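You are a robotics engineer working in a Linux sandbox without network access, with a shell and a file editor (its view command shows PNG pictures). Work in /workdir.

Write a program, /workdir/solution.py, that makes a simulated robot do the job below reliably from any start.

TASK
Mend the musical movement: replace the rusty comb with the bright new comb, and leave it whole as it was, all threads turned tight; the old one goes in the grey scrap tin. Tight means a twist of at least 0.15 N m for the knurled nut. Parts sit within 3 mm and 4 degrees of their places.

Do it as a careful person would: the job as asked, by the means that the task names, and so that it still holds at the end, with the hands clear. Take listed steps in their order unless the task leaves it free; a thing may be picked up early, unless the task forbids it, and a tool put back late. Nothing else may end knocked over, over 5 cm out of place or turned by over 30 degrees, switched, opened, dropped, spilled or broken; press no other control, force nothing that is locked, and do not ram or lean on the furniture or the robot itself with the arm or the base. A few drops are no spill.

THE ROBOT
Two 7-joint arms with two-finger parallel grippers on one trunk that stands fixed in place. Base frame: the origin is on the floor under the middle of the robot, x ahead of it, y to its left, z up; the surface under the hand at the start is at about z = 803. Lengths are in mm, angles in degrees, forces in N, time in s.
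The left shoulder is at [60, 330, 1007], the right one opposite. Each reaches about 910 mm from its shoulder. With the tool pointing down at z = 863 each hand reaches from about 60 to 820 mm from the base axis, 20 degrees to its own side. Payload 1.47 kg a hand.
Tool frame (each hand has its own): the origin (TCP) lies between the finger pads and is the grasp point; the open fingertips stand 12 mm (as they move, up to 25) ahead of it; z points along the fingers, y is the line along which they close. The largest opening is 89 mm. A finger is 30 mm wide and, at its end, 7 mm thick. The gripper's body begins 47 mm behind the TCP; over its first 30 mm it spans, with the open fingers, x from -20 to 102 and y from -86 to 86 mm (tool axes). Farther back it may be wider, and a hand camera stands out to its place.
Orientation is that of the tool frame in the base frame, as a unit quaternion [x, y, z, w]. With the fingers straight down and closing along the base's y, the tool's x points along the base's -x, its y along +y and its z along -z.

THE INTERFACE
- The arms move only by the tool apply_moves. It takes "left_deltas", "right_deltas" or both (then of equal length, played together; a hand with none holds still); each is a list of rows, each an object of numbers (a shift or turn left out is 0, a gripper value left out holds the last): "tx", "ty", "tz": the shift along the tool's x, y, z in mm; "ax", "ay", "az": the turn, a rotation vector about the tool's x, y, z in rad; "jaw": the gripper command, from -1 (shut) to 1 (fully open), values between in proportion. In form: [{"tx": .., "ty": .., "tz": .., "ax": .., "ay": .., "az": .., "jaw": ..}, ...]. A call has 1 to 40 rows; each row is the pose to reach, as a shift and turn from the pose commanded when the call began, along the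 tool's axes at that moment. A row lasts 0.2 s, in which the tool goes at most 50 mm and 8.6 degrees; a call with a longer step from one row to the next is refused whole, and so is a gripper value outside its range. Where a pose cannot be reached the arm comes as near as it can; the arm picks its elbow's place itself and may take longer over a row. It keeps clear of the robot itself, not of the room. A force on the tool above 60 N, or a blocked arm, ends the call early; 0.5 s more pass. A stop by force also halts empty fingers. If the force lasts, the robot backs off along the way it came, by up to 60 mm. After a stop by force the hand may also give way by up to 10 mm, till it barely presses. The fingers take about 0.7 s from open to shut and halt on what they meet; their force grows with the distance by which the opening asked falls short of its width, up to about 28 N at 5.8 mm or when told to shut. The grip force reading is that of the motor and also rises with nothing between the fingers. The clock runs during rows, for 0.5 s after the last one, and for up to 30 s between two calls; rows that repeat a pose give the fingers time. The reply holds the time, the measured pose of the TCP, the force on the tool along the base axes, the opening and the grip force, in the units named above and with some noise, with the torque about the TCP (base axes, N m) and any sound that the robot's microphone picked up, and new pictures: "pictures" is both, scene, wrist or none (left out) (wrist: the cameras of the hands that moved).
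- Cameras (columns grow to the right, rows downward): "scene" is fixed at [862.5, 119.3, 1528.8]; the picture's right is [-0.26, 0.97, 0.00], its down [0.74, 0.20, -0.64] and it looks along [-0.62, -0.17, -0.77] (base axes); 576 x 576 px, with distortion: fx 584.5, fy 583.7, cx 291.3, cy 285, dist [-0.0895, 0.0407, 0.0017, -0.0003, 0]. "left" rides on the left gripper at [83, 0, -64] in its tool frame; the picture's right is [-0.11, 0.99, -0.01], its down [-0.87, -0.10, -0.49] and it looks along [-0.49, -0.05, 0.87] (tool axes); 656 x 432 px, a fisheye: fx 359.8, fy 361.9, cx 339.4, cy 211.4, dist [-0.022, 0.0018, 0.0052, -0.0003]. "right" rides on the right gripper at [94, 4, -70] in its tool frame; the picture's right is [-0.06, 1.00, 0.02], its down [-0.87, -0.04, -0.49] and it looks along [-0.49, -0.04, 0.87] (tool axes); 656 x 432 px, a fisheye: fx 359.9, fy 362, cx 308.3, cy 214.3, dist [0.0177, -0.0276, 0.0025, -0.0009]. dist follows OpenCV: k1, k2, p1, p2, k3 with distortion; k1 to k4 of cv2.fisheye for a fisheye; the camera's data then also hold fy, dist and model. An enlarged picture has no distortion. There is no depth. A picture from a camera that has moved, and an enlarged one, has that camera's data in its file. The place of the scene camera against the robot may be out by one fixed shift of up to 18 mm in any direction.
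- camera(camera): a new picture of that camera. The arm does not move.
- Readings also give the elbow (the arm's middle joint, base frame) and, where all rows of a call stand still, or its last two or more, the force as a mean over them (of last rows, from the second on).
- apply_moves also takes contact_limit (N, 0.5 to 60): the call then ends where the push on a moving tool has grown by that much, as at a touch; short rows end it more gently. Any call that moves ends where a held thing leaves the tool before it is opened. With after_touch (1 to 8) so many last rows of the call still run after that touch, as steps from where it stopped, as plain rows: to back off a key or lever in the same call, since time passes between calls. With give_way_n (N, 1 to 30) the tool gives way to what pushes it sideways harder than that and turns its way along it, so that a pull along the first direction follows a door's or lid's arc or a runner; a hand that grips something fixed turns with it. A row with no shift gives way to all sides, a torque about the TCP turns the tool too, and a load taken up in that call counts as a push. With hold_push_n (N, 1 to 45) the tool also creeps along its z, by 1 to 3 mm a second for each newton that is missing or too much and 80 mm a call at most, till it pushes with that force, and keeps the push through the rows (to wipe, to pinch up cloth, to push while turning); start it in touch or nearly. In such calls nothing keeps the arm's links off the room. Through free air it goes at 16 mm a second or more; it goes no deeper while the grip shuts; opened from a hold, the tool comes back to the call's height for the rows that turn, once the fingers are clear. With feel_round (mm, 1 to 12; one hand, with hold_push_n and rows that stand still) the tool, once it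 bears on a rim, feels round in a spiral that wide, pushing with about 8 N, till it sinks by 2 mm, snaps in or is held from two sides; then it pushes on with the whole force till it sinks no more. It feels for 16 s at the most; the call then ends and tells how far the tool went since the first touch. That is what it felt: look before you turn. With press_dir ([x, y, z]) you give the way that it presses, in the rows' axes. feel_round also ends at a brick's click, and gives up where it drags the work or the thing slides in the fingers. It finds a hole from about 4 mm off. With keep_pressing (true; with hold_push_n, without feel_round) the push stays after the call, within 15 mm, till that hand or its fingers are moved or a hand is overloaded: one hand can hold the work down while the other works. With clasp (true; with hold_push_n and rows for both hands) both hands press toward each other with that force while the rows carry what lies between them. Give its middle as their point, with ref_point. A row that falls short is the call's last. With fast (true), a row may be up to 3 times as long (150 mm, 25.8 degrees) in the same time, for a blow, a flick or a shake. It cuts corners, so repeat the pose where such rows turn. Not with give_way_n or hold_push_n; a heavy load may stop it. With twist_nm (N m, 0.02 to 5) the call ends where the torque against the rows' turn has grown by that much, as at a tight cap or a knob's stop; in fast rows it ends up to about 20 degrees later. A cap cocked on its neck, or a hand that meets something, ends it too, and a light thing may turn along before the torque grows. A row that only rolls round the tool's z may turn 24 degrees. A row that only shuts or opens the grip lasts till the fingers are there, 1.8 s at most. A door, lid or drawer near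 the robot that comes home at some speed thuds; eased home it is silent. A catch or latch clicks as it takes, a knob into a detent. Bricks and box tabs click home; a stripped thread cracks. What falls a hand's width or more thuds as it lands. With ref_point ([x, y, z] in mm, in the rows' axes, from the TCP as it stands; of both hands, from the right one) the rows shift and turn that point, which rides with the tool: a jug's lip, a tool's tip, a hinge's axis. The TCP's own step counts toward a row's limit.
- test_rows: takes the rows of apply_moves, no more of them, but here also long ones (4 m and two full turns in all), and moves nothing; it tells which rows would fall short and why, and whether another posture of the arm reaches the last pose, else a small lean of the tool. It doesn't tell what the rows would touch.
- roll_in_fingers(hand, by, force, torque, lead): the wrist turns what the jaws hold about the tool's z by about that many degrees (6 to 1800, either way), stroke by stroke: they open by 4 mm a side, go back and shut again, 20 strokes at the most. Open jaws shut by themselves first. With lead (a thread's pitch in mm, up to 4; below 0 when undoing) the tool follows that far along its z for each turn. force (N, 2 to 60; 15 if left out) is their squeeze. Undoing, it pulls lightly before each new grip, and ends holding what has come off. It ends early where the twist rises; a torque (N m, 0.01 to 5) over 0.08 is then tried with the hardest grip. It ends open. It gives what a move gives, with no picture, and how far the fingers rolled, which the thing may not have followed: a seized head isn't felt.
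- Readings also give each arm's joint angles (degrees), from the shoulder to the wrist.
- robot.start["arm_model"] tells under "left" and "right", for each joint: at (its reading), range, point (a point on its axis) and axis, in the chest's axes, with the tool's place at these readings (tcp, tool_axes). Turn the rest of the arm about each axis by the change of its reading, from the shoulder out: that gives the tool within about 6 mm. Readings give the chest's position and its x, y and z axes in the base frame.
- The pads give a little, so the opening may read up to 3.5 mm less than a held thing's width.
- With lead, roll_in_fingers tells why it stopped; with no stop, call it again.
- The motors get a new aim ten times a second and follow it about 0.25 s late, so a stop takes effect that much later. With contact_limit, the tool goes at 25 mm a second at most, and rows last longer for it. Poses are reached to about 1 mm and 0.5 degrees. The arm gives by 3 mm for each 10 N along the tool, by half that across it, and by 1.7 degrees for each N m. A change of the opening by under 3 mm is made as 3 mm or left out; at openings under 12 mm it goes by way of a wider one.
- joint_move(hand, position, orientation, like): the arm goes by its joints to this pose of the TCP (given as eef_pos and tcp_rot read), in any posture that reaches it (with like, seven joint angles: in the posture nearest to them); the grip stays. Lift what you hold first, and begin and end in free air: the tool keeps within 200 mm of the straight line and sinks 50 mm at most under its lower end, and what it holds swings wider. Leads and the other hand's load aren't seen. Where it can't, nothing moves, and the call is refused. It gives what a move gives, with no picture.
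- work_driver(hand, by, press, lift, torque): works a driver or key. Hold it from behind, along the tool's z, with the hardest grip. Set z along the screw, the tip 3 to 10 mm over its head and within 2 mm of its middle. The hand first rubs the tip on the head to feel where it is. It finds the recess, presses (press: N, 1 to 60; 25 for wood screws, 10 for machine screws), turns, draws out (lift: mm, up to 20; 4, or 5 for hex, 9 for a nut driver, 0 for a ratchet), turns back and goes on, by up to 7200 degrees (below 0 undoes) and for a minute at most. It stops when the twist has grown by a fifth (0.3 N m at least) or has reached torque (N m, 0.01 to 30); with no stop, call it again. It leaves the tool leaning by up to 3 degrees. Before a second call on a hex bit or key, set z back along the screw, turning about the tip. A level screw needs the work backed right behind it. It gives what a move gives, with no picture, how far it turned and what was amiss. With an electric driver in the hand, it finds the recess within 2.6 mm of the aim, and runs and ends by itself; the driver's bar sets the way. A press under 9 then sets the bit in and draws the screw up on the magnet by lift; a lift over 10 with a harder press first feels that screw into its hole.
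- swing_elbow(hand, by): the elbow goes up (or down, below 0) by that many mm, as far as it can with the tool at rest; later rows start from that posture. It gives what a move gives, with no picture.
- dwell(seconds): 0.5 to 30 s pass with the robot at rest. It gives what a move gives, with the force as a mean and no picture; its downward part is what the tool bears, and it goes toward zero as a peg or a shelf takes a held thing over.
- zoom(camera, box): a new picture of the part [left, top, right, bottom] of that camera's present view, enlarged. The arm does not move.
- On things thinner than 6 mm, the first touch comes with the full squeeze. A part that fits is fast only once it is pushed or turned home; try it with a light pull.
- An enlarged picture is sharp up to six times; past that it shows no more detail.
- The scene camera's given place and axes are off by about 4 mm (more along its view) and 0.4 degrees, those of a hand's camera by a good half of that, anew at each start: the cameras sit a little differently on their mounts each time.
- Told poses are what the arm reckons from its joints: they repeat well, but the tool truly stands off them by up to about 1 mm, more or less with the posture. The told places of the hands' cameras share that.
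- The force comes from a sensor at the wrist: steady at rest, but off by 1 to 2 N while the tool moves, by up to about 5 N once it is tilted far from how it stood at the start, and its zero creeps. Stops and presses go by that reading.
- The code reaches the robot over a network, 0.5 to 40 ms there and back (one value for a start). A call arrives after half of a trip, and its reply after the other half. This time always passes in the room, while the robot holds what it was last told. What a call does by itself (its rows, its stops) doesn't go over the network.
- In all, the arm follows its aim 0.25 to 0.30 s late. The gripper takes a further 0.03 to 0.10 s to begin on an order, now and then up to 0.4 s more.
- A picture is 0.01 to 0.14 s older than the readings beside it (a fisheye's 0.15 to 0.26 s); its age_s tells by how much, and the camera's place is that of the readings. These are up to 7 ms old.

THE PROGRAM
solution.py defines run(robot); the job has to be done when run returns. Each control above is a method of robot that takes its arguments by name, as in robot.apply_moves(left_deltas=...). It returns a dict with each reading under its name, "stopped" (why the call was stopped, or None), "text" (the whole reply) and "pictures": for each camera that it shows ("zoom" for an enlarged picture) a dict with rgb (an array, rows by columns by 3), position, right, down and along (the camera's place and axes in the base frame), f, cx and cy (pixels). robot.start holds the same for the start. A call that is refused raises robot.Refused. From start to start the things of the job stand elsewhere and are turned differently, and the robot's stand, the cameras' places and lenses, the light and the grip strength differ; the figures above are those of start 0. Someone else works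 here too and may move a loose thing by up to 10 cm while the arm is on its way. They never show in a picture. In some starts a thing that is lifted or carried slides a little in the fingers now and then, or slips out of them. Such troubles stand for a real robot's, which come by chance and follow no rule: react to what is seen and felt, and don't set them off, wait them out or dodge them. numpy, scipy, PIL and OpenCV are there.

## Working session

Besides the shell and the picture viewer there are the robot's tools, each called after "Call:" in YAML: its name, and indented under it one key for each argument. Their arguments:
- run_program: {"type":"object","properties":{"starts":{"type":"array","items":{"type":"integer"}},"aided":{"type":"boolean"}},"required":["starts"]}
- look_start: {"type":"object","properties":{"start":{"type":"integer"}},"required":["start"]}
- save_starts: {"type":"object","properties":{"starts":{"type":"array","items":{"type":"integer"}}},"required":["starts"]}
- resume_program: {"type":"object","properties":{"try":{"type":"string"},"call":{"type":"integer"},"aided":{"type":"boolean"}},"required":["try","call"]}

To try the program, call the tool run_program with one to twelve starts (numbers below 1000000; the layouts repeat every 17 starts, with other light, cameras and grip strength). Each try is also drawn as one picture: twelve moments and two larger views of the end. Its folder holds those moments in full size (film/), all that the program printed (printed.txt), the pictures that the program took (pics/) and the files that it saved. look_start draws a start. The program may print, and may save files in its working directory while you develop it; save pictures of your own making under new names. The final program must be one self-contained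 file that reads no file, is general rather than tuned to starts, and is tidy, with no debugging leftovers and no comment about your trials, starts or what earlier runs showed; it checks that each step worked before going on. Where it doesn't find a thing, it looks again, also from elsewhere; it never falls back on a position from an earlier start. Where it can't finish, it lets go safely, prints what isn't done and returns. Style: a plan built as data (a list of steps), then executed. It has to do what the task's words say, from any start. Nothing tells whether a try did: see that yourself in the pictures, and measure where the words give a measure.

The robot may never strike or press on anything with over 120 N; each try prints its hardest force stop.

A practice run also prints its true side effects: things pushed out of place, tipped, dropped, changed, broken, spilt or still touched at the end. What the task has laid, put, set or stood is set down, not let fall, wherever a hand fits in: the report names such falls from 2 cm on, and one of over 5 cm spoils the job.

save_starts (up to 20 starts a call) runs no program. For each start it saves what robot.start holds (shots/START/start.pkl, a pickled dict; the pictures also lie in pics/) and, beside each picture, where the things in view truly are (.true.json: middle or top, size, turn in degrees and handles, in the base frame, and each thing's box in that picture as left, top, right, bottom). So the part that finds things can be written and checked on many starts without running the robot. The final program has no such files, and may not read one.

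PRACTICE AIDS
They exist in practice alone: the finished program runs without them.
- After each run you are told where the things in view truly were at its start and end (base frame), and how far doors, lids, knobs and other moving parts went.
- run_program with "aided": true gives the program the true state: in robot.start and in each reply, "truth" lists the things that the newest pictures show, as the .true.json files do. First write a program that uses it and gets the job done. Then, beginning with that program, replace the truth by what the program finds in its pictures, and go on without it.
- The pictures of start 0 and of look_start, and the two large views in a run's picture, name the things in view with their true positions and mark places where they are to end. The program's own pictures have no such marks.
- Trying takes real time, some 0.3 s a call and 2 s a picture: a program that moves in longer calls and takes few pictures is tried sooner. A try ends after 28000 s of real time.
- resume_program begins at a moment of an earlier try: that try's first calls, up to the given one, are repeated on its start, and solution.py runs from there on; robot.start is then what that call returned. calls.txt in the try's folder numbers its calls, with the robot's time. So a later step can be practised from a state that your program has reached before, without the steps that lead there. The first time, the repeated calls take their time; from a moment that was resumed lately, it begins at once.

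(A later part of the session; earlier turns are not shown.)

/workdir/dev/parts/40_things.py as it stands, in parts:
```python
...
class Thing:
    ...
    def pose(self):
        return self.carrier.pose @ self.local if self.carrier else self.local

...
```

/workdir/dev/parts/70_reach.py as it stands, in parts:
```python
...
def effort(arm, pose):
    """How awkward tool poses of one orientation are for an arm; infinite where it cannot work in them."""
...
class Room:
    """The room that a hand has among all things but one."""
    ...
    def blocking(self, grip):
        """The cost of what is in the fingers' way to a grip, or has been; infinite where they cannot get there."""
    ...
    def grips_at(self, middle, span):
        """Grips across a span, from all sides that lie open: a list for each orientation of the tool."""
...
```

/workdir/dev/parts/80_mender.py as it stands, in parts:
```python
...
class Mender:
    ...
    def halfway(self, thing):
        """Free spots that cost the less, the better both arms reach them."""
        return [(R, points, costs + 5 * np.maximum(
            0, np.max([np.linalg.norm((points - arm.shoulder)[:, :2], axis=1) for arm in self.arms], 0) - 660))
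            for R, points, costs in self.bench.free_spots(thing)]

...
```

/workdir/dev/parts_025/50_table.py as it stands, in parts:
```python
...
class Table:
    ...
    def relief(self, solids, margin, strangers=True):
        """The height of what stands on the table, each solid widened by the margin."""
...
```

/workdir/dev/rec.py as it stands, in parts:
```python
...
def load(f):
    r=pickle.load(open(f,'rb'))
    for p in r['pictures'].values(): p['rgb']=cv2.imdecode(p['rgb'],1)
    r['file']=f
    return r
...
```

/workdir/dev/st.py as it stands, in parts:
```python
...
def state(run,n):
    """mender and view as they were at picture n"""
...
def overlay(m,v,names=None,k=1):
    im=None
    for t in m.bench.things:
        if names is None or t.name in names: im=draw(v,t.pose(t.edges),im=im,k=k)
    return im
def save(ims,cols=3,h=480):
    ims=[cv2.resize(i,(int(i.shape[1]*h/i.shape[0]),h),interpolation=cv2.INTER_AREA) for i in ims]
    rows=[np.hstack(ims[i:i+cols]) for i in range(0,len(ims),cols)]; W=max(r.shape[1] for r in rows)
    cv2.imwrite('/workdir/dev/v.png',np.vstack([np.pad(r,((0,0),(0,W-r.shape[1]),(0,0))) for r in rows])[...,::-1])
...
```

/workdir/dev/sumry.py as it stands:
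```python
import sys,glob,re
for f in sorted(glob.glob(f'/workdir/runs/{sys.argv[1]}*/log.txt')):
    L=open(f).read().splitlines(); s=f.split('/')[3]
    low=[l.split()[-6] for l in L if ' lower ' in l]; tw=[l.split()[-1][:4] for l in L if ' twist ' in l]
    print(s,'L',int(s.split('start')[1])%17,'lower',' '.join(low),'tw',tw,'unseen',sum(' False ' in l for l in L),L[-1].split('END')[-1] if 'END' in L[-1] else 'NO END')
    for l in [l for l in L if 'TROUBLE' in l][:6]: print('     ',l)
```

Call:
run_program:
  starts: [182,183,184,185,186,187,188,189,190,191,192,193]
  aided: true

```text
start 182: the program ran to its end; ended at 847 s after 456 calls; force stops 0; side effects: none; picture: runs/026_start182/film.png
truly, at the start (base frame, mm): bright new comb middle [492.0, -64.0, 797.0], turned -96.0 degrees; brass clamp bar middle [662.0, 114.0, 845.0], turned -116.0 degrees; clear dust cover middle [683.0, 104.0, 854.0], turned -116.0 degrees; knurled nut middle [674.0, 138.0, 857.0], turned -100.0 degrees; knurled nut middle [650.0, 90.0, 856.0], turned 100.0 degrees; rusty comb middle [671.0, 110.0, 836.0], turned -116.0 degrees; scrap tin top [597.0, -114.0, 795.0], turned -131.0 degrees; grey scrap tin middle [597.0, -114.0, 801.0], turned -131.0 degrees; musical movement middle [683.0, 104.0, 825.0], turned -116.0 degrees; lighter trigger middle [701.0, -137.0, 821.0], slid to -0.0 (shut 0.0, open 3.0)
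truly, at the end (base frame, mm): bright new comb middle [670.0, 110.0, 836.0], turned -117.0 degrees; brass clamp bar middle [661.0, 115.0, 845.0], turned -117.0 degrees; clear dust cover middle [682.0, 104.0, 854.0], turned -117.0 degrees; knurled nut middle [673.0, 139.0, 856.0], turned -159.0 degrees; knurled nut middle [648.0, 91.0, 856.0], turned -81.0 degrees; rusty comb middle [598.0, -117.0, 800.0], turned -131.0 degrees; scrap tin top [597.0, -114.0, 795.0], turned -131.0 degrees
truly, parts that move: lighter trigger slides from 0 (shut) to 3 (open) mm: -0 at the start, -0 to -0 on the way, -0 at the end; music box lid turns from 0 (shut) to 100 (open) degrees: -0 at the start, -0 to -0 on the way, -0 at the end; music box crank turns from 0 (shut) to 360 (open) degrees: -0 at the start, -0 to -0 on the way, -0 at the end; typewriter stop key slides from 0 (shut) to 12 (open) mm: -0 at the start, -0 to -0 on the way, -0 at the end; typewriter P key slides from 0 (shut) to 12 (open) mm: -0 at the start, -0 to -0 on the way, -0 at the end
The movement is mended.

start 183: the program ran to its end; ended at 890 s after 473 calls; force stops 0; side effects: none; picture: runs/026_start183/film.png
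truly, at the start (base frame, mm): bright new comb middle [580.0, -140.0, 807.0], turned -89.0 degrees; brass clamp bar middle [640.0, 98.0, 858.0], turned -104.0 degrees; clear dust cover middle [664.0, 92.0, 867.0], turned -104.0 degrees; knurled nut middle [647.0, 125.0, 869.0], turned 24.0 degrees; knurled nut middle [633.0, 71.0, 869.0], turned -104.0 degrees; rusty comb middle [650.0, 96.0, 848.0], turned -104.0 degrees; scrap tin top [685.0, -133.0, 805.0], turned -83.0 degrees; musical movement middle [664.0, 92.0, 837.0], turned -104.0 degrees
truly, at the end (base frame, mm): bright new comb middle [650.0, 95.0, 848.0], turned -104.0 degrees; brass clamp bar middle [640.0, 98.0, 858.0], turned -105.0 degrees; clear dust cover middle [663.0, 92.0, 867.0], turned -104.0 degrees; knurled nut middle [647.0, 125.0, 869.0], turned 169.0 degrees; knurled nut middle [633.0, 71.0, 869.0], turned -58.0 degrees; rusty comb middle [687.0, -136.0, 811.0], turned -86.0 degrees; scrap tin top [685.0, -133.0, 805.0], turned -83.0 degrees
truly, parts that move: music box lid turns from 0 (shut) to 100 (open) degrees: -0 at the start, -0 to -0 on the way, -0 at the end; lighter trigger slides from 0 (shut) to 3 (open) mm: -0 at the start, -0 to -0 on the way, -0 at the end; music box crank turns from 0 (shut) to 360 (open) degrees: -0 at the start, -0 to -0 on the way, -0 at the end; typewriter space bar slides from 0 (shut) to 10 (open) mm: -0 at the start, -0 to -0 on the way, -0 at the end; typewriter C key slides from 0 (shut) to 12 (open) mm: -0 at the start, -0 to -0 on the way, -0 at the end; typewriter X key slides from 0 (shut) to 12 (open) mm: -0 at the start, -0 to -0 on the way, -0 at the end; typewriter V key slides from 0 (shut) to 12 (open) mm: -0 at the start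, -0 to -0 on the way, -0 at the end; typewriter Z key slides from 0 (shut) to 12 (open) mm: -0 at the start, -0 to -0 on the way, -0 at the end
The movement is mended.

start 184: the program ran to its end; ended at 1297 s after 656 calls; force stops 0; side effects: rusty comb was dropped, not set down; picture: runs/026_start184/film.png
truly, at the start (base frame, mm): bright new comb middle [367.0, 65.0, 803.0], turned 149.0 degrees; brass clamp bar middle [591.0, -31.0, 851.0], turned 164.0 degrees; clear dust cover middle [584.0, -53.0, 859.0], turned 164.0 degrees; knurled nut middle [616.0, -38.0, 862.0], turned -169.0 degrees; knurled nut middle [566.0, -24.0, 861.0], turned -66.0 degrees; rusty comb middle [588.0, -40.0, 841.0], turned 164.0 degrees; scrap tin top [388.0, -46.0, 801.0], turned -180.0 degrees; lighter trigger middle [384.0, -215.0, 828.0], slid to -0.0 (shut 0.0, open 3.0); long gas lighter middle [353.0, -209.0, 809.0], turned 168.0 degrees; candle snuffer middle [388.0, -306.0, 814.0], turned 177.0 degrees; plant jug middle [591.0, -226.0, 858.0], turned -68.0 degrees; pillar candle middle [412.0, -407.0, 847.0], turned 145.0 degrees; grey scrap tin middle [388.0, -46.0, 807.0], turned -180.0 degrees; music box crank middle [603.0, -278.0, 822.0], turned to -0.0 degrees (shut 0.0, open 360.0); musical movement middle [584.0, -53.0, 831.0], turned 164.0 degrees; music box lid middle [706.0, -344.0, 877.0], turned to -0.0 degrees (shut 0.0, open 100.0)
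truly, at the end (base frame, mm): bright new comb middle [587.0, -41.0, 841.0], turned 165.0 degrees; brass clamp bar middle [590.0, -31.0, 850.0], turned 165.0 degrees; clear dust cover middle [584.0, -55.0, 859.0], turned 165.0 degrees; knurled nut middle [615.0, -38.0, 861.0], turned 80.0 degrees; knurled nut middle [564.0, -25.0, 861.0], turned 68.0 degrees; rusty comb middle [388.0, -46.0, 807.0], turned 180.0 degrees; scrap tin top [388.0, -47.0, 801.0], turned -180.0 degrees; pillar candle middle [412.0, -407.0, 847.0], turned 145.0 degrees; pillar candle middle [297.0, -511.0, 831.0], turned 156.0 degrees; candle snuffer middle [388.0, -306.0, 814.0], turned 177.0 degrees; lighter trigger middle [384.0, -215.0, 828.0], slid to -0.0 (shut 0.0, open 3.0); long gas lighter middle [353.0, -209.0, 809.0], turned 168.0 degrees
truly, parts that move: lighter trigger slides from 0 (shut) to 3 (open) mm: -0 at the start, -0 to -0 on the way, -0 at the end; music box crank turns from 0 (shut) to 360 (open) degrees: -0 at the start, -0 to -0 on the way, -0 at the end; music box lid turns from 0 (shut) to 100 (open) degrees: -0 at the start, -0 to -0 on the way, -0 at the end; typewriter stop key slides from 0 (shut) to 12 (open) mm: -0 at the start, -0 to -0 on the way, -0 at the end; typewriter P key slides from 0 (shut) to 12 (open) mm: -0 at the start, -0 to -0 on the way, -0 at the end; typewriter L key slides from 0 (shut) to 12 (open) mm: -0 at the start, -0 to -0 on the way, -0 at the end; typewriter comma key slides from 0 (shut) to 12 (open) mm: -0 at the start, -0 to -0 on the way, -0 at the end; typewriter 0 key slides from 0 (shut) to 12 (open) mm: -0 at the start, -0 to -0 on the way, -0 at the end
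put the rusty comb in the tin: the rusty comb slipped out of the fingers
put the clamp bar back: the clamp bar slipped out of the fingers
put the clamp bar back: the clamp bar slipped out of the fingers
put the clamp bar back: the fingers did not close on the clamp bar
The movement is mended.

start 185: the program ran to its end; ended at 948 s after 497 calls; force stops 0; side effects: none; picture: runs/026_start185/film.png
truly, at the start (base frame, mm): bright new comb middle [378.0, 29.0, 810.0], turned -30.0 degrees; brass clamp bar middle [598.0, -38.0, 857.0], turned -176.0 degrees; clear dust cover middle [600.0, -61.0, 865.0], turned -176.0 degrees; knurled nut middle [624.0, -36.0, 867.0], turned -176.0 degrees; knurled nut middle [572.0, -40.0, 867.0], turned -176.0 degrees; rusty comb middle [599.0, -48.0, 848.0], turned -176.0 degrees; scrap tin top [392.0, -100.0, 808.0], turned 174.0 degrees; lighter trigger middle [418.0, -237.0, 834.0], slid to -0.0 (shut 0.0, open 3.0); long gas lighter middle [387.0, -239.0, 816.0], turned -177.0 degrees; grey scrap tin middle [392.0, -100.0, 815.0], turned 174.0 degrees; candle snuffer middle [405.0, -337.0, 823.0], turned 159.0 degrees; plant jug middle [596.0, -269.0, 864.0], turned -58.0 degrees; musical movement middle [600.0, -61.0, 837.0], turned -176.0 degrees; pillar candle middle [485.0, -484.0, 851.0], turned 110.0 degrees; pillar candle middle [269.0, -523.0, 837.0], turned 137.0 degrees
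truly, at the end (base frame, mm): bright new comb middle [599.0, -48.0, 848.0], turned -175.0 degrees; brass clamp bar middle [597.0, -39.0, 857.0], turned -175.0 degrees; clear dust cover middle [599.0, -63.0, 865.0], turned -175.0 degrees; knurled nut middle [624.0, -37.0, 867.0], turned -120.0 degrees; knurled nut middle [572.0, -41.0, 867.0], turned 124.0 degrees; rusty comb middle [396.0, -106.0, 813.0], turned 175.0 degrees; scrap tin top [392.0, -100.0, 808.0], turned 174.0 degrees; pillar candle middle [269.0, -523.0, 837.0], turned 137.0 degrees; pillar candle middle [485.0, -484.0, 851.0], turned 110.0 degrees; candle snuffer middle [405.0, -337.0, 823.0], turned 159.0 degrees; lighter trigger middle [418.0, -237.0, 834.0], slid to -0.0 (shut 0.0, open 3.0); long gas lighter middle [387.0, -239.0, 816.0], turned -177.0 degrees; plant jug middle [596.0, -269.0, 864.0], turned -58.0 degrees
truly, parts that move: lighter trigger slides from 0 (shut) to 3 (open) mm: -0 at the start, -0 to -0 on the way, -0 at the end; music box lid turns from 0 (shut) to 100 (open) degrees: -0 at the start, -0 to -0 on the way, -0 at the end; music box crank turns from 0 (shut) to 360 (open) degrees: -0 at the start, -0 to -0 on the way, -0 at the end; typewriter stop key slides from 0 (shut) to 12 (open) mm: -0 at the start, -0 to -0 on the way, -0 at the end; typewriter comma key slides from 0 (shut) to 12 (open) mm: -0 at the start, -0 to -0 on the way, -0 at the end; typewriter space bar slides from 0 (shut) to 10 (open) mm: -0 at the start, -0 to -0 on the way, -0 at the end; typewriter N key slides from 0 (shut) to 12 (open) mm: -0 at the start, -0 to -0 on the way, -0 at the end
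The movement is mended.

start 186: the program ran to its end; ended at 300 s after 132 calls; force stops 0; side effects: none; picture: runs/026_start186/film.png
truly, at the start (base frame, mm): bright new comb middle [492.0, 68.0, 815.0], turned -25.0 degrees; brass clamp bar middle [678.0, -26.0, 864.0], turned 154.0 degrees; clear dust cover middle [668.0, -48.0, 873.0], turned 154.0 degrees; knurled nut middle [703.0, -38.0, 876.0], turned -159.0 degrees; knurled nut middle [654.0, -15.0, 876.0], turned 49.0 degrees; rusty comb middle [674.0, -36.0, 854.0], turned 154.0 degrees; scrap tin top [470.0, -28.0, 813.0], turned 161.0 degrees; lighter trigger middle [483.0, -214.0, 839.0], slid to -0.0 (shut 0.0, open 3.0); long gas lighter middle [453.0, -203.0, 821.0], turned 161.0 degrees; candle snuffer middle [476.0, -306.0, 826.0], turned 166.0 degrees; pillar candle middle [492.0, -427.0, 857.0], turned -163.0 degrees; grey scrap tin middle [470.0, -28.0, 819.0], turned 161.0 degrees; pillar candle middle [358.0, -429.0, 841.0], turned -143.0 degrees; plant jug middle [644.0, -232.0, 869.0], turned -146.0 degrees; musical movement middle [668.0, -48.0, 844.0], turned 154.0 degrees; music box crank middle [680.0, -407.0, 834.0], turned to -0.0 degrees (shut 0.0, open 360.0)
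truly, at the end (base frame, mm): bright new comb middle [492.0, 68.0, 815.0], turned -25.0 degrees; brass clamp bar middle [659.0, -32.0, 864.0], turned 163.0 degrees; clear dust cover middle [828.0, -192.0, 851.0], turned 179.0 degrees; knurled nut middle [685.0, -40.0, 876.0], turned -150.0 degrees; knurled nut middle [546.0, -44.0, 820.0], turned 69.0 degrees; rusty comb middle [656.0, -41.0, 854.0], turned 163.0 degrees; scrap tin top [470.0, -28.0, 813.0], turned 161.0 degrees; pillar candle middle [358.0, -429.0, 841.0], turned -143.0 degrees; pillar candle middle [492.0, -427.0, 857.0], turned -163.0 degrees; candle snuffer middle [476.0, -306.0, 826.0], turned 166.0 degrees; lighter trigger middle [483.0, -214.0, 839.0], slid to -0.0 (shut 0.0, open 3.0); long gas lighter middle [453.0, -203.0, 821.0], turned 161.0 degrees
truly, parts that move: lighter trigger slides from 0 (shut) to 3 (open) mm: -0 at the start, -0 to -0 on the way, -0 at the end; music box crank turns from 0 (shut) to 360 (open) degrees: -0 at the start, -0 to -0 on the way, -0 at the end; music box lid turns from 0 (shut) to 100 (open) degrees: -0 at the start, -0 to -0 on the way, -0 at the end; typewriter stop key slides from 0 (shut) to 12 (open) mm: -0 at the start, -0 to -0 on the way, -0 at the end; typewriter P key slides from 0 (shut) to 12 (open) mm: -0 at the start, -0 to -0 on the way, -0 at the end; typewriter L key slides from 0 (shut) to 12 (open) mm: -0 at the start, -0 to -0 on the way, -0 at the end; typewriter 0 key slides from 0 (shut) to 12 (open) mm: -0 at the start, -0 to -0 on the way, -0 at the end; typewriter comma key slides from 0 (shut) to 12 (open) mm: -0 at the start, -0 to -0 on the way, -0 at the end
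set the first nut aside: the first nut slipped out of the fingers
set the first nut aside: the first nut lies where the fingers cannot take it
set the first nut aside: the first nut lies where the fingers cannot take it
set the first nut aside: the first nut lies where the fingers cannot take it
set the first nut aside: the first nut lies where the fingers cannot take it
Not done: set the first nut aside; undo the second nut; set the second nut aside; take off the clamp bar; put the rusty comb in the tin; fit the new comb; put the clamp bar back; put the second nut on its stud; tighten the second nut; put the first nut on its stud; tighten the first nut; put the cover back; take the hands away

start 187: the program ran to its end; ended at 857 s after 456 calls; force stops 0; side effects: none; picture: runs/026_start187/film.png
truly, at the start (base frame, mm): bright new comb middle [331.0, -24.0, 808.0], turned -134.0 degrees; brass clamp bar middle [527.0, 48.0, 857.0], turned -136.0 degrees; clear dust cover middle [543.0, 31.0, 865.0], turned -136.0 degrees; knurled nut middle [546.0, 66.0, 867.0], turned -136.0 degrees; knurled nut middle [508.0, 29.0, 867.0], turned -136.0 degrees; rusty comb middle [534.0, 41.0, 847.0], turned -136.0 degrees; scrap tin top [407.0, -115.0, 807.0], turned -156.0 degrees; lighter trigger middle [528.0, -201.0, 833.0], slid to -0.0 (shut 0.0, open 3.0); grey scrap tin middle [407.0, -115.0, 814.0], turned -156.0 degrees; long gas lighter middle [507.0, -224.0, 815.0], turned -132.0 degrees; musical movement middle [543.0, 31.0, 837.0], turned -136.0 degrees; candle snuffer middle [593.0, -287.0, 821.0], turned -123.0 degrees; plant jug middle [719.0, -94.0, 863.0], turned -83.0 degrees; pillar candle middle [617.0, -389.0,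 840.0], turned -149.0 degrees; pillar candle middle [763.0, -328.0, 850.0], turned -136.0 degrees
truly, at the end (base frame, mm): bright new comb middle [534.0, 41.0, 847.0], turned -136.0 degrees; brass clamp bar middle [527.0, 48.0, 857.0], turned -136.0 degrees; clear dust cover middle [542.0, 32.0, 865.0], turned -136.0 degrees; knurled nut middle [545.0, 67.0, 867.0], turned 156.0 degrees; knurled nut middle [507.0, 30.0, 867.0], turned 169.0 degrees; rusty comb middle [414.0, -121.0, 812.0], turned -156.0 degrees; scrap tin top [407.0, -115.0, 807.0], turned -156.0 degrees; pillar candle middle [617.0, -389.0, 840.0], turned -149.0 degrees; lighter trigger middle [528.0, -201.0, 833.0], slid to -0.0 (shut 0.0, open 3.0)
truly, parts that move: lighter trigger slides from 0 (shut) to 3 (open) mm: -0 at the start, -0 to -0 on the way, -0 at the end; music box crank turns from 0 (shut) to 360 (open) degrees: -0 at the start, -0 to -0 on the way, -0 at the end; music box lid turns from 0 (shut) to 100 (open) degrees: -0 at the start, -0 to -0 on the way, -0 at the end; typewriter P key slides from 0 (shut) to 12 (open) mm: -0 at the start, -0 to -0 on the way, -0 at the end; typewriter stop key slides from 0 (shut) to 12 (open) mm: -0 at the start, -0 to -0 on the way, -0 at the end; typewriter L key slides from 0 (shut) to 12 (open) mm: -0 at the start, -0 to -0 on the way, -0 at the end
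The movement is mended.

start 188: the program ran to its end; ended at 934 s after 520 calls; force stops 0; side effects: none; picture: runs/026_start188/film.png
truly, at the start (base frame, mm): bright new comb middle [590.0, -138.0, 806.0], turned 130.0 degrees; brass clamp bar middle [597.0, 102.0, 856.0], turned -78.0 degrees; clear dust cover middle [621.0, 107.0, 865.0], turned -78.0 degrees; knurled nut middle [591.0, 129.0, 867.0], turned -78.0 degrees; knurled nut middle [603.0, 75.0, 868.0], turned -1.0 degrees; rusty comb middle [607.0, 104.0, 846.0], turned -78.0 degrees; scrap tin top [683.0, -64.0, 804.0], turned -80.0 degrees; musical movement middle [621.0, 107.0, 836.0], turned -78.0 degrees; grey scrap tin middle [683.0, -64.0, 811.0], turned -80.0 degrees; plant jug middle [783.0, 133.0, 861.0], turned 54.0 degrees; music box lid middle [791.0, 276.0, 877.0], turned to -0.0 degrees (shut 0.0, open 100.0)
truly, at the end (base frame, mm): bright new comb middle [607.0, 103.0, 846.0], turned -79.0 degrees; brass clamp bar middle [597.0, 101.0, 856.0], turned -79.0 degrees; clear dust cover middle [621.0, 106.0, 865.0], turned -79.0 degrees; knurled nut middle [591.0, 128.0, 867.0], turned -92.0 degrees; knurled nut middle [602.0, 75.0, 867.0], turned -68.0 degrees; rusty comb middle [669.0, -74.0, 810.0], turned 99.0 degrees; scrap tin top [683.0, -64.0, 804.0], turned -80.0 degrees
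truly, parts that move: music box lid turns from 0 (shut) to 100 (open) degrees: -0 at the start, -0 to -0 on the way, -0 at the end; lighter trigger slides from 0 (shut) to 3 (open) mm: -0 at the start, -0 to -0 on the way, -0 at the end; music box crank turns from 0 (shut) to 360 (open) degrees: -0 at the start, -0 to -0 on the way, -0 at the end; typewriter stop key slides from 0 (shut) to 11 (open) mm: -0 at the start, -0 to -0 on the way, -0 at the end; typewriter P key slides from 0 (shut) to 11 (open) mm: -0 at the start, -0 to -0 on the way, -0 at the end; typewriter L key slides from 0 (shut) to 11 (open) mm: -0 at the start, -0 to -0 on the way, -0 at the end; typewriter 0 key slides from 0 (shut) to 11 (open) mm: -0 at the start, -0 to -0 on the way, -0 at the end; typewriter O key slides from 0 (shut) to 11 (open) mm: -0 at the start, -0 to -0 on the way, -0 at the end
The movement is mended.

start 189: the program ran to its end; ended at 1141 s after 618 calls; force stops 0; side effects: none; picture: runs/026_start189/film.png
truly, at the start (base frame, mm): bright new comb middle [497.0, 59.0, 811.0], turned -177.0 degrees; brass clamp bar middle [539.0, -29.0, 859.0], turned -179.0 degrees; clear dust cover middle [539.0, -52.0, 867.0], turned -179.0 degrees; knurled nut middle [564.0, -28.0, 871.0], turned -59.0 degrees; knurled nut middle [513.0, -29.0, 869.0], turned -179.0 degrees; rusty comb middle [539.0, -38.0, 849.0], turned -179.0 degrees; scrap tin top [345.0, -70.0, 810.0], turned -172.0 degrees; lighter trigger middle [384.0, -237.0, 836.0], slid to -0.0 (shut 0.0, open 3.0); long gas lighter middle [352.0, -237.0, 818.0], turned -180.0 degrees; grey scrap tin middle [345.0, -70.0, 816.0], turned -172.0 degrees; candle snuffer middle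 [403.0, -325.0, 825.0], turned -173.0 degrees; musical movement middle [539.0, -52.0, 839.0], turned -179.0 degrees; plant jug middle [603.0, -230.0, 866.0], turned -77.0 degrees; pillar candle middle [522.0, -407.0, 855.0], turned 180.0 degrees; music box crank middle [615.0, -291.0, 830.0], turned to -0.0 degrees (shut 0.0, open 360.0); pillar candle middle [334.0, -512.0, 842.0], turned -119.0 degrees
truly, at the end (base frame, mm): bright new comb middle [538.0, -34.0, 849.0], turned 179.0 degrees; brass clamp bar middle [539.0, -24.0, 859.0], turned 179.0 degrees; clear dust cover middle [539.0, -47.0, 867.0], turned 180.0 degrees; knurled nut middle [564.0, -25.0, 869.0], turned 61.0 degrees; knurled nut middle [512.0, -24.0, 869.0], turned 76.0 degrees; rusty comb middle [350.0, -75.0, 815.0], turned -173.0 degrees; scrap tin top [346.0, -69.0, 810.0], turned -172.0 degrees; pillar candle middle [334.0, -512.0, 842.0], turned -119.0 degrees; candle snuffer middle [403.0, -325.0, 825.0], turned -173.0 degrees; pillar candle middle [522.0, -407.0, 855.0], turned 180.0 degrees; lighter trigger middle [384.0, -237.0, 836.0], slid to -0.0 (shut 0.0, open 3.0); long gas lighter middle [352.0, -237.0, 818.0], turned -180.0 degrees
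truly, parts that move: lighter trigger slides from 0 (shut) to 3 (open) mm: -0 at the start, -0 to -0 on the way, -0 at the end; music box crank turns from 0 (shut) to 360 (open) degrees: -0 at the start, -0 to -0 on the way, -0 at the end; music box lid turns from 0 (shut) to 100 (open) degrees: -0 at the start, -0 to -0 on the way, -0 at the end; typewriter stop key slides from 0 (shut) to 11 (open) mm: -0 at the start, -0 to -0 on the way, -0 at the end; typewriter P key slides from 0 (shut) to 11 (open) mm: -0 at the start, -0 to -0 on the way, -0 at the end; typewriter L key slides from 0 (shut) to 11 (open) mm: -0 at the start, -0 to -0 on the way, -0 at the end; typewriter 0 key slides from 0 (shut) to 11 (open) mm: -0 at the start, -0 to -0 on the way, -0 at the end; typewriter comma key slides from 0 (shut) to 11 (open) mm: -0 at the start, -0 to -0 on the way, -0 at the end
put the clamp bar back: the clamp bar slipped out of the fingers
tighten the first nut: the first nut does not come tight
The movement is mended.

start 190: the program ran to its end; ended at 838 s after 448 calls; force stops 0; side effects: none; picture: runs/026_start190/film.png
truly, at the start (base frame, mm): bright new comb middle [357.0, -69.0, 805.0], turned 51.0 degrees; brass clamp bar middle [554.0, -139.0, 854.0], turned -173.0 degrees; clear dust cover middle [557.0, -163.0, 862.0], turned -173.0 degrees; knurled nut middle [581.0, -136.0, 865.0], turned 121.0 degrees; knurled nut middle [528.0, -142.0, 864.0], turned -173.0 degrees; rusty comb middle [555.0, -149.0, 844.0], turned -173.0 degrees; scrap tin top [351.0, -179.0, 803.0], turned 173.0 degrees; lighter trigger middle [381.0, -290.0, 829.0], slid to -0.0 (shut 0.0, open 3.0); long gas lighter middle [351.0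, -282.0, 811.0], turned 166.0 degrees; grey scrap tin middle [351.0, -179.0, 810.0], turned 173.0 degrees; plant jug middle [553.0, -383.0, 859.0], turned -75.0 degrees; musical movement middle [557.0, -163.0, 834.0], turned -173.0 degrees; candle snuffer middle [361.0, -436.0, 818.0], turned 147.0 degrees; pillar candle middle [360.0, -555.0, 847.0], turned -162.0 degrees; music box crank middle [641.0, -418.0, 823.0], turned to -0.0 degrees (shut 0.0, open 360.0); pillar candle middle [277.0, -550.0, 837.0], turned -152.0 degrees
truly, at the end (base frame, mm): bright new comb middle [554.0, -150.0, 844.0], turned -173.0 degrees; brass clamp bar middle [554.0, -139.0, 854.0], turned -173.0 degrees; clear dust cover middle [556.0, -163.0, 862.0], turned -173.0 degrees; knurled nut middle [580.0, -136.0, 864.0], turned -9.0 degrees; knurled nut middle [527.0, -143.0, 864.0], turned 63.0 degrees; rusty comb middle [349.0, -185.0, 809.0], turned 175.0 degrees; scrap tin top [351.0, -179.0, 803.0], turned 173.0 degrees; pillar candle middle [360.0, -555.0, 847.0], turned -162.0 degrees; pillar candle middle [277.0, -550.0, 837.0], turned -152.0 degrees; candle snuffer middle [361.0, -436.0, 818.0], turned 147.0 degrees; lighter trigger middle [381.0, -290.0, 829.0], slid to -0.0 (shut 0.0, open 3.0); long gas lighter middle [351.0, -282.0, 811.0], turned 166.0 degrees; plant jug middle [553.0, -383.0, 859.0], turned -75.0 degrees; grey scrap tin middle [351.0, -179.0, 810.0], turned 173.0 degrees
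truly, parts that move: lighter trigger slides from 0 (shut) to 3 (open) mm: -0 at the start, -0 to -0 on the way, -0 at the end; music box crank turns from 0 (shut) to 360 (open) degrees: -0 at the start, -0 to -0 on the way, -0 at the end; music box lid turns from 0 (shut) to 100 (open) degrees: -0 at the start, -0 to -0 on the way, -0 at the end
The movement is mended.

start 191: the program ran to its end; ended at 877 s after 474 calls; force stops 0; side effects: none; picture: runs/026_start191/film.png
truly, at the start (base frame, mm): bright new comb middle [636.0, -98.0, 801.0], turned 4.0 degrees; brass clamp bar middle [597.0, -190.0, 851.0], turned 152.0 degrees; clear dust cover middle [586.0, -211.0, 860.0], turned 152.0 degrees; knurled nut middle [622.0, -202.0, 863.0], turned 38.0 degrees; knurled nut middle [573.0, -177.0, 862.0], turned 152.0 degrees; rusty comb middle [592.0, -199.0, 841.0], turned 152.0 degrees; scrap tin top [374.0, -134.0, 798.0], turned 169.0 degrees; plant jug middle [540.0, -418.0, 855.0], turned -115.0 degrees; candle snuffer middle [381.0, -403.0, 812.0], turned 141.0 degrees; lighter trigger middle [383.0, -301.0, 825.0], slid to -0.0 (shut 0.0, open 3.0); long gas lighter middle [352.0, -295.0, 807.0], turned 168.0 degrees; pillar candle middle [361.0, -545.0, 845.0], turned 143.0 degrees; music box crank middle [580.0, -478.0, 818.0], turned to -0.0 degrees (shut 0.0, open 360.0); music box lid middle [696.0, -486.0, 871.0], turned to -0.0 degrees (shut 0.0, open 100.0); musical movement middle [586.0, -211.0, 830.0], turned 152.0 degrees; grey scrap tin middle [374.0, -134.0, 805.0], turned 169.0 degrees
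truly, at the end (base frame, mm): bright new comb middle [592.0, -197.0, 841.0], turned 153.0 degrees; brass clamp bar middle [597.0, -189.0, 851.0], turned 152.0 degrees; clear dust cover middle [585.0, -211.0, 860.0], turned 153.0 degrees; knurled nut middle [621.0, -202.0, 861.0], turned -146.0 degrees; knurled nut middle [572.0, -176.0, 861.0], turned 84.0 degrees; rusty comb middle [374.0, -138.0, 804.0], turned 169.0 degrees; scrap tin top [375.0, -133.0, 798.0], turned 169.0 degrees; pillar candle middle [361.0, -545.0, 845.0], turned 143.0 degrees; lighter trigger middle [383.0, -301.0, 825.0], slid to -0.0 (shut 0.0, open 3.0); candle snuffer middle [381.0, -403.0, 812.0], turned 141.0 degrees; pillar candle middle [250.0, -592.0, 828.0], turned 141.0 degrees; long gas lighter middle [352.0, -295.0, 807.0], turned 168.0 degrees; plant jug middle [540.0, -418.0, 855.0], turned -115.0 degrees; music box crank middle [580.0, -478.0, 818.0], turned to -0.0 degrees (shut 0.0, open 360.0)
truly, parts that move: lighter trigger slides from 0 (shut) to 3 (open) mm: -0 at the start, -0 to -0 on the way, -0 at the end; music box crank turns from 0 (shut) to 360 (open) degrees: -0 at the start, -0 to -0 on the way, -0 at the end; music box lid turns from 0 (shut) to 100 (open) degrees: -0 at the start, -0 to -0 on the way, -0 at the end; typewriter carriage slides from 0 (shut) to 137 (open) mm: 0 at the start, 0 to 0 on the way, 0 at the end; typewriter 0 key slides from 0 (shut) to 12 (open) mm: -0 at the start, -0 to -0 on the way, -0 at the end; typewriter P key slides from 0 (shut) to 12 (open) mm: -0 at the start, -0 to -0 on the way, -0 at the end; typewriter 9 key slides from 0 (shut) to 12 (open) mm: -0 at the start, -0 to -0 on the way, -0 at the end; typewriter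 O key slides from 0 (shut) to 12 (open) mm: -0 at the start, -0 to -0 on the way, -0 at the end
The movement is mended.

start 192: the program ran to its end; ended at 1200 s after 626 calls; force stops 0; side effects: none; picture: runs/026_start192/film.png
truly, at the start (base frame, mm): bright new comb middle [559.0, 122.0, 812.0], turned -136.0 degrees; brass clamp bar middle [596.0, 23.0, 862.0], turned -135.0 degrees; clear dust cover middle [614.0, 6.0, 870.0], turned -135.0 degrees; knurled nut middle [615.0, 43.0, 872.0], turned -135.0 degrees; knurled nut middle [577.0, 4.0, 873.0], turned 69.0 degrees; rusty comb middle [604.0, 16.0, 852.0], turned -135.0 degrees; scrap tin top [469.0, -141.0, 810.0], turned 133.0 degrees; grey scrap tin middle [469.0, -141.0, 817.0], turned 133.0 degrees; lighter trigger middle [575.0, -235.0, 837.0], slid to -0.0 (shut 0.0, open 3.0); long gas lighter middle [554.0, -259.0, 818.0], turned -131.0 degrees; musical movement middle [614.0, 6.0, 841.0], turned -135.0 degrees
truly, at the end (base frame, mm): bright new comb middle [604.0, 17.0, 852.0], turned -134.0 degrees; brass clamp bar middle [596.0, 24.0, 862.0], turned -134.0 degrees; clear dust cover middle [614.0, 7.0, 870.0], turned -133.0 degrees; knurled nut middle [615.0, 43.0, 872.0], turned -57.0 degrees; knurled nut middle [578.0, 4.0, 872.0], turned 180.0 degrees; rusty comb middle [473.0, -133.0, 816.0], turned -47.0 degrees; scrap tin top [472.0, -139.0, 810.0], turned 133.0 degrees
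truly, parts that move: lighter trigger slides from 0 (shut) to 3 (open) mm: -0 at the start, -0 to -0 on the way, -0 at the end; music box lid turns from 0 (shut) to 100 (open) degrees: -0 at the start, -0 to -0 on the way, -0 at the end; music box crank turns from 0 (shut) to 360 (open) degrees: -0 at the start, -0 to -0 on the way, -0 at the end; typewriter stop key slides from 0 (shut) to 11 (open) mm: -0 at the start, -0 to -0 on the way, -0 at the end; typewriter comma key slides from 0 (shut) to 11 (open) mm: -0 at the start, -0 to -0 on the way, -0 at the end; typewriter M key slides from 0 (shut) to 11 (open) mm: -0 at the start, -0 to -0 on the way, -0 at the end; typewriter L key slides from 0 (shut) to 11 (open) mm: -0 at the start, -0 to -0 on the way, -0 at the end; typewriter space bar slides from 0 (shut) to 9 (open) mm: -0 at the start, -0 to -0 on the way, -0 at the end
set the first nut aside: no firm place is found for the first nut
set the first nut aside: no firm place is found for the first nut
set the first nut aside: no firm place is found for the first nut
set the first nut aside: no firm place is found for the first nut
The movement is mended.

start 193: the program ran to its end; ended at 26 s after 22 calls; force stops 0; side effects: none; picture: runs/026_start193/film.png
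truly, at the start (base frame, mm): bright new comb middle [373.0, 141.0, 803.0], turned -92.0 degrees; brass clamp bar middle [571.0, 115.0, 853.0], turned -158.0 degrees; clear dust cover middle [580.0, 92.0, 861.0], turned -158.0 degrees; knurled nut middle [596.0, 125.0, 865.0], turned -167.0 degrees; knurled nut middle [545.0, 105.0, 864.0], turned 68.0 degrees; rusty comb middle [574.0, 105.0, 843.0], turned -158.0 degrees; scrap tin top [385.0, 13.0, 801.0], turned 175.0 degrees; lighter trigger middle [437.0, -72.0, 827.0], slid to -0.0 (shut 0.0, open 3.0); long gas lighter middle [406.0, -79.0, 809.0], turned -168.0 degrees; grey scrap tin middle [385.0, 13.0, 808.0], turned 175.0 degrees; plant jug middle [605.0, -67.0, 857.0], turned -99.0 degrees; candle snuffer middle [475.0, -221.0, 816.0], turned -158.0 degrees; musical movement middle [580.0, 92.0, 832.0], turned -158.0 degrees; pillar candle middle [530.0, -296.0, 851.0], turned -155.0 degrees; music box crank middle [679.0, -208.0, 821.0], turned to -0.0 degrees (shut 0.0, open 360.0); music box lid middle [756.0, -120.0, 874.0], turned to -0.0 degrees (shut 0.0, open 100.0)
truly, at the end (base frame, mm): bright new comb middle [373.0, 141.0, 803.0], turned -92.0 degrees; brass clamp bar middle [571.0, 115.0, 853.0], turned -158.0 degrees; clear dust cover middle [580.0, 92.0, 861.0], turned -158.0 degrees; knurled nut middle [596.0, 125.0, 865.0], turned -167.0 degrees; knurled nut middle [545.0, 105.0, 864.0], turned 68.0 degrees; rusty comb middle [574.0, 105.0, 843.0], turned -158.0 degrees; scrap tin top [385.0, 13.0, 801.0], turned 175.0 degrees; pillar candle middle [442.0, -428.0, 832.0], turned -133.0 degrees; musical movement middle [580.0, 92.0, 832.0], turned -158.0 degrees; pillar candle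 middle [530.0, -296.0, 851.0], turned -155.0 degrees; grey scrap tin middle [385.0, 13.0, 808.0], turned 175.0 degrees; candle snuffer middle [475.0, -221.0, 816.0], turned -158.0 degrees; lighter trigger middle [437.0, -72.0, 827.0], slid to -0.0 (shut 0.0, open 3.0)
truly, parts that move: lighter trigger slides from 0 (shut) to 3 (open) mm: -0 at the start, -0 to -0 on the way, -0 at the end; music box crank turns from 0 (shut) to 360 (open) degrees: -0 at the start, -0 to -0 on the way, -0 at the end; music box lid turns from 0 (shut) to 100 (open) degrees: -0 at the start, -0 to -0 on the way, -0 at the end
find the things on the table: the left arm was stopped: the arm fell short
find the things on the table: the left arm was stopped: the arm fell short
find the things on the table: the left arm was stopped: the arm fell short
find the things on the table: the left arm was stopped: the arm fell short
find the things on the table: the left arm was stopped: the arm fell short
let go: the left arm was stopped: the arm fell short
let go: the left arm was stopped: the arm fell short
let go: the left arm was stopped: the arm fell short
let go: the left arm was stopped: the arm fell short
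let go: the left arm was stopped: the arm fell short
Not done: find the things on the table; feel the height of the table; measure the movement; take off the cover; undo the first nut; set the first nut aside; undo the second nut; set the second nut aside; take off the clamp bar; put the rusty comb in the tin; fit the new comb; put the clamp bar back; put the second nut on its stud; tighten the second nut; put the first nut on its stud; tighten the first nut; put the cover back; take the hands away
```

```bash
cd /workdir/dev; python3 sumry.py 026 | grep -v TROUBLE | cut -c1-170; cd ../runs; tail -14 026_start193/moves.txt | head -8| sed 's/ real [0-9]*//; s/ [MF] \[[^]]*\]//g' | cut -c1-200; head -12 026_start193/moves.txt | sed 's/ real [0-9]*//; s/ [MF] \[[^]]*\]//g' | cut -c1-200; echo; for s in 184 186; do awk '/TROUBLE/{f=1} f' 026_start$s/log.txt | grep  "TROUBLE\|any\| r100\| r28\|tool tilt" | sed 's/hue [-0-9.na]*//' | cut -c1-135 | head -22; done; grep -A16 "STEP set the first nut" 026_start192/log.txt | cut -c1-120; cat ../dev/cands.log
```

```text
026_start182 L 12 lower 0.2 1.2 1.9 -0.3 1.1 0.9 0.0 3.9 4.2 2.1 tw ['0.22', '0.22'] unseen 2  t 847.0 real 1250 cpu 76
026_start183 L 13 lower -0.2 -0.0 0.3 -0.1 t16.0) 28.7 0.3 -0.1 3.7 9.0 10.6 4.3 1.8 tw ['0.21', '0.23'] unseen 0  t 890.3 real 1307 cpu 72
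026_start184 L 14 lower -0.0 0.1 0.5 0.1 t18.5) -0.6 -0.2 -0.7 9.7 9.7 3.4 9.5 9.9 3.9 1.3 tw ['0.22', '0.22'] unseen 0  t 1297.2 real 1753 cpu 149
026_start185 L 15 lower 0.1 1.1 1.2 0.3 1.0 0.2 -0.2 5.2 5.3 1.2 tw ['0.22', '0.21'] unseen 0  t 947.8 real 1372 cpu 68
026_start186 L 16 lower 3.1 tw [] unseen 0  t 300.0 real 481 cpu 62
026_start187 L 0 lower 13.0 0.9 1.2 0.0 1.2 -0.3 -0.4 3.3 3.5 0.0 tw ['0.22', '0.17'] unseen 1  t 857.4 real 1286 cpu 88
026_start188 L 1 lower -0.0 0.3 0.3 -0.1 1.0 0.5 0.6 10.2 10.3 4.6 10.1 10.9 4.5 0.6 tw ['0.18', '0.21'] unseen 0  t 934.2 real 1362 cpu 75
026_start189 L 2 lower -0.9 0.3 0.9 0.1 0.9 -0.1 -0.0 -0.1 7.1 7.2 5.7 6.1 8.9 2.5 tw ['0.18', '0.15', '0.19'] unseen 0  t 1141.3 real 1702 cpu 99
026_start190 L 3 lower -0.1 -0.4 0.3 -0.0 0.6 -0.2 0.4 3.6 4.0 1.5 tw ['0.21', '0.21'] unseen 0  t 838.4 real 1228 cpu 78
026_start191 L 4 lower -0.3 0.7 0.1 -0.1 1.0 -0.3 -0.1 5.3 4.8 0.7 tw ['0.17', '0.23'] unseen 0  t 876.9 real 1305 cpu 70
026_start192 L 5 lower -inf -inf -inf 0.0 -inf -inf -inf -inf -inf -inf -inf -inf -inf -inf -inf -inf -inf -inf -inf -inf -inf 1.2 -inf 1.1 0.4 1.5 -0.2 -0.3 10.7 10.6 7.
026_start193 L 6 lower  tw [] unseen 0  t 25.7 real 19 cpu 1
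10 left t 14.5 rows 29 {} p [445.0, 286.8, 1098.5] open 88.8 J [150.0, -101.8, -17.3, 111.9, -82.5, 154.3, -175.5]  
11 left t 15.6 rows 3 {} p [445.0, 286.8, 1098.5] open 88.8 J [150.0, -101.8, -17.3, 111.9, -82.5, 154.3, -175.5]  
12 left t 16.3 rows 29 {} p [445.0, 286.8, 1098.5] open 88.8 J [150.0, -101.8, -17.3, 111.9, -82.5, 154.3, -175.5]  
# let go
13 left t 17.5 rows 3 {} p [445.0, 286.8, 1098.5] open 88.8 J [150.0, -101.8, -17.3, 111.9, -82.5, 154.3, -175.5]  
14 left t 18.2 rows 29 {} p [445.0, 286.8, 1098.5] open 88.8 J [150.0, -101.8, -17.3, 111.9, -82.5, 154.3, -175.5]  
15 left t 19.4 rows 3 {} p [445.0, 286.8, 1098.5] open 88.8 J [150.0, -101.8, -17.3, 111.9, -82.5, 154.3, -175.5]  
16 left t 20.1 rows 29 {} p [445.0, 286.8, 1098.5] open 88.8 J [150.0, -101.8, -17.3, 111.9, -82.5, 154.3, -175.5]  
# find the things on the table
1 right t 1.2 rows 3 {} p [388.0, -51.1, 1057.3] open 88.8 J [35.7, -9.5, 4.3, 112.3, 0.7, 77.2, -140.2]  
2 right t 5.6 rows 19 {} p [300.1, -420.2, 1153.4] open 88.8 J [1.1, -40.7, -12.2, 119.5, -7.8, 100.4, -89.0]  
3 left t 6.3 rows 1 {} p [468.0, 370.1, 1083.0] open 88.8 J [86.1, -47.9, -59.7, 108.6, -40.3, 98.1, -149.6]  
4 left t 8.8 rows 31 {} p [445.4, 287.2, 1098.4] open 88.8 J [150.1, -102.0, -17.1, 111.9, -82.5, 154.3, -175.6]  
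5 left t 10.0 rows 3 {} p [445.0, 286.8, 1098.6] open 88.8 J [150.0, -101.8, -17.3, 111.9, -82.5, 154.3, -175.5]  
6 left t 10.7 rows 29 {} p [445.0, 286.8, 1098.5] open 88.8 J [150.0, -101.8, -17.3, 111.9, -82.5, 154.3, -175.5]  
7 left t 11.8 rows 3 {} p [445.0, 286.8, 1098.5] open 88.8 J [150.0, -101.8, -17.3, 111.9, -82.5, 154.3, -175.5]  
8 left t 12.6 rows 29 {} p [445.0, 286.8, 1098.5] open 88.8 J [150.0, -101.8, -17.3, 111.9, -82.5, 154.3, -175.5]  
9 left t 13.7 rows 3 {} p [445.0, 286.8, 1098.5] open 88.8 J [150.0, -101.8, -17.3, 111.9, -82.5, 154.3, -175.5]  
10 left t 14.5 rows 29 {} p [445.0, 286.8, 1098.5] open 88.8 J [150.0, -101.8, -17.3, 111.9, -82.5, 154.3, -175.5]  
11 left t 15.6 rows 3 {} p [445.0, 286.8, 1098.5] open 88.8 J [150.0, -101.8, -17.3, 111.9, -82.5, 154.3, -175.5]  

188 TROUBLE the rusty comb slipped out of the fingers
202   see rusty comb True r100 best 0.79 up -0.93  (405.1 -113.2 821.1 y134.6 t21.1)   ERR -1.0 1.7 26.3 y-0 T158
211   see rusty comb True r28 best 0.80 up -0.94  (405.2 -113.0 821.0 y134.6 t19.9)   ERR -1.0 1.2 25.9 y-0 T158
213   any ('left', 'w 40.2 cost 102 block 5', '(392.7 -89.3 839.8 y-62.0 t50.9)', [159, 279, 93]) cpu 77
229   lower rusty comb 1.0 (389.7 -55.1 824.1 y-179.7 t18.5) up -0.95 tool tilt 49
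243   see rusty comb True r100 best 0.91 up -1.00  (388.0 -56.1 812.1 y179.6 t2.0)   ERR -0.2 0.1 10.7 y-0 T180
252   see rusty comb True r28 best 0.89 up -1.00  (388.1 -56.4 811.9 y179.6 t2.4)   ERR -0.5 0.2 10.4 y-0 T180
289 TROUBLE the clamp bar slipped out of the fingers
300   see clamp bar True r100 best 0.83 up 1.00  (656.3 41.5 797.5 y176.7 t0.0)   ERR 1.5 0.5 0.5 y-0 T0
309   see clamp bar True r28 best 0.82 up 1.00  (656.1 41.4 797.5 y176.6 t0.0)   ERR 1.3 0.5 0.5 y-0 T0
318 TROUBLE the clamp bar slipped out of the fingers
332   see clamp bar True r100 best 0.89 up 1.00  (638.7 20.9 797.5 y174.8 t0.0)   ERR 1.0 -0.2 0.5 y-0 T0
344   see clamp bar True r28 best 0.87 up 1.00  (639.3 20.9 797.5 y174.7 t0.0)   ERR 0.9 0.2 0.5 y-0 T0
344   any ('left', 'w 15.0 cost 47 block 0', '(660.0 19.0 822.9 y174.7 t0.0)', [0]) cpu 112
349 TROUBLE the fingers did not close on the clamp bar
360   see clamp bar True r100 best 0.87 up 1.00  (738.1 36.9 797.5 y174.7 t0.0)   ERR 0.8 0.4 0.5 y-0 T0
369   see clamp bar True r28 best 0.82 up 1.00  (737.9 36.7 797.5 y174.7 t0.0)   ERR 0.5 0.4 0.5 y-0 T0
369   any ('left', 'w 15.0 cost 90 block 0', '(739.4 36.5 826.5 y-5.3 t20.0)', [27]) cpu 122
390   see clamp bar True r100 best 0.90 up 1.00  (372.1 58.4 797.5 y-159.6 t0.0)   ERR 0.4 0.2 0.5 y0 T0
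402   see clamp bar True r28 best 0.83 up 1.00  (371.9 58.7 797.5 y-159.6 t0.0)   ERR 0.5 0.5 0.5 y0 T0
106 TROUBLE the first nut slipped out of the fingers
117   see first nut True r100 best 0.83 up -0.02  (552.3 -46.4 819.7 y-111.5 t89.1)   ERR -5.2 -4.3 11.7 y180 T90
126   see first nut True r28 best 0.79 up -0.03  (552.3 -46.4 820.1 y-110.8 t88.2)   ERR -5.2 -4.2 12.1 y-180 T90
126   any None cpu 56
126 TROUBLE the first nut lies where the fingers cannot take it
127   any None cpu 58
127 TROUBLE the first nut lies where the fingers cannot take it
128   any None cpu 60
128 TROUBLE the first nut lies where the fingers cannot take it
129   any None cpu 62
129 TROUBLE the first nut lies where the fingers cannot take it
128 STEP set the first nut aside t 277.9 real 491 cpu 52
131   lower first nut -inf (534.0 216.0 806.4 y105.6 t0.0) 
134   lower first nut -inf (570.0 252.0 806.4 y117.6 t0.0) 
137   lower first nut -inf (516.0 258.0 806.4 y117.6 t0.0) 
140   lower first nut -inf (612.0 282.0 806.4 y117.6 t0.0) 
140 TROUBLE no firm place is found for the first nut
144   lower first nut -inf (462.0 246.0 806.4 y105.6 t0.0) 
147   lower first nut -inf (510.0 300.0 806.4 y105.6 t0.0) 
150   lower first nut -inf (612.0 330.0 806.4 y129.6 t0.0) 
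153   lower first nut -inf (660.0 342.0 806.4 y129.6 t0.0) 
153 TROUBLE no firm place is found for the first nut
157   lower first nut -inf (450.0 288.0 806.4 y69.6 t0.0) 
160   lower first nut -inf (570.0 348.0 806.4 y129.6 t0.0) 
163   lower first nut -inf (510.0 342.0 806.4 y105.6 t0.0) 
166   lower first nut -inf (414.0 324.0 806.4 y117.6 t0.0) 
166 TROUBLE no firm place is found for the first nut
170   lower first nut -inf (468.0 372.0 806.4 y129.6 t0.0) 
173

real	18m31.224s
user	23m23.515s
sys	0m7.897s
```

```bash
cd /workdir/dev; grep -i "thud\|sound\|hear" ../runs/026_start184/moves.txt | cut -c1-30,150-330 | head; grep -E "^(22[7-9]|23[0-1]) " ../runs/026_start184/moves.txt | sed 's/ real [0-9]*//; s/ [MJ] \[[^]]*\]//g' | cut -c1-140; grep -B3 -A2 "lower cover 13" ../runs/026_start187/log.txt | cut -c1-150; cat > t.py <<'E'
from rounds import *
m,a,v=state('026_start186',126); b=m.bench; t=b.parts['first nut']; room=Room(b,t)
print(sum(len(g[1]) for g in m.halfway(t)))
n=0;B=[]
for h in t.shape.holds:
    for gs in room.grips_at(*np.multiply(h,t.scale)):
        for g in gs: B.append((room.blocking(g),g.cost,min(effort(x,t.pose@g.tool) for x in m.arms)))
B=np.array(B); print(len(B),np.isfinite(B).sum(0),np.isfinite(B).all(1).sum())
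ims=[overlay(m,state('026_start186',111)[2]),overlay(m,v)]
for run,n in (('026_start192',20),('026_start187',20)):
    f=sorted(glob.glob(f'../runs/{run}/rec/*.pkl'))[9]; m,a,v=state(run,int(f[-7:-4])); T=m.bench.table
    im=np.dstack([T.heights*2,T.bare*200,(T.inland>0)*120]).clip(0,255).astype('u1'); im[m.bench.relief(0,strangers=False)>T.z+1]=255; ims.append(im[::-1,::-1].copy())
    ims.append(load(f'../runs/{run}/rec/000.pkl')['pictures']['scene']['rgb'][::-1,::-1].copy())
save(ims,3,430)
E
python3 t.py
```

```text
188 left t 379.6 real 642 rows, 33.3] stopped in row 15 (left hand): the held thing left the tool; the commanded pose is now the measured one {'heard': 'thud'}
227 left t 489.0 rows 3 {} p [364.2, -45.5, 854.1] F [-0.2, -0.4, -1.8] open 40.2  
228 left t 491.2 rows 9 {'contact_limit': 3} p [364.4, -46.5, 842.9] F [-0.3, -0.3, -1.0] open 40.2 stopped in row 8 (left hand): the force 
229 left t 492.1 rows 2 {} p [364.5, -45.8, 842.7] F [1.2, -1.1, 1.2] open 40.2  
230 left t 493.1 rows 1 {} p [364.6, -45.6, 841.3] F [0.2, -0.4, -0.3] open 47.6  
231 left t 495.3 rows 8 {} p [364.2, -45.4, 879.6] F [0.2, -0.2, -0.3] open 47.6  
34   see cover True 0.68 (543.7 30.0 824.7 y-136.3 t0.0) hue -0.98 local (0.0 0.6 -0.0 y0.2 t0.0) ERR 1.0 -0.8 -0.3 y-0 T0
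38   grip cover left 18.5 w 18.6 roll 16 tilt 0 stretch 517 dz -0.1
39   see cover gauge 0.66 (544.3 29.4 824.7 y-136.3 t0.4) hue -1.23 inhand (1.2 0.5 88.8 y120.0 t0.6) ERR 1.4 -0.2 -0.3 y-0 T0
44   lower cover 13.0 (696.0 162.0 802.9 y-136.5 t0.0) 
47   see cover True 0.62 0.57 (694.3 162.2 802.9 y-136.7 t0.0) hue -0.99  ERR 1.5 -0.4 -0.1 y-1 T0
47 STEP undo the first nut t 123.0 real 266 cpu 45
51210
814 [  0 814 784] 0
```

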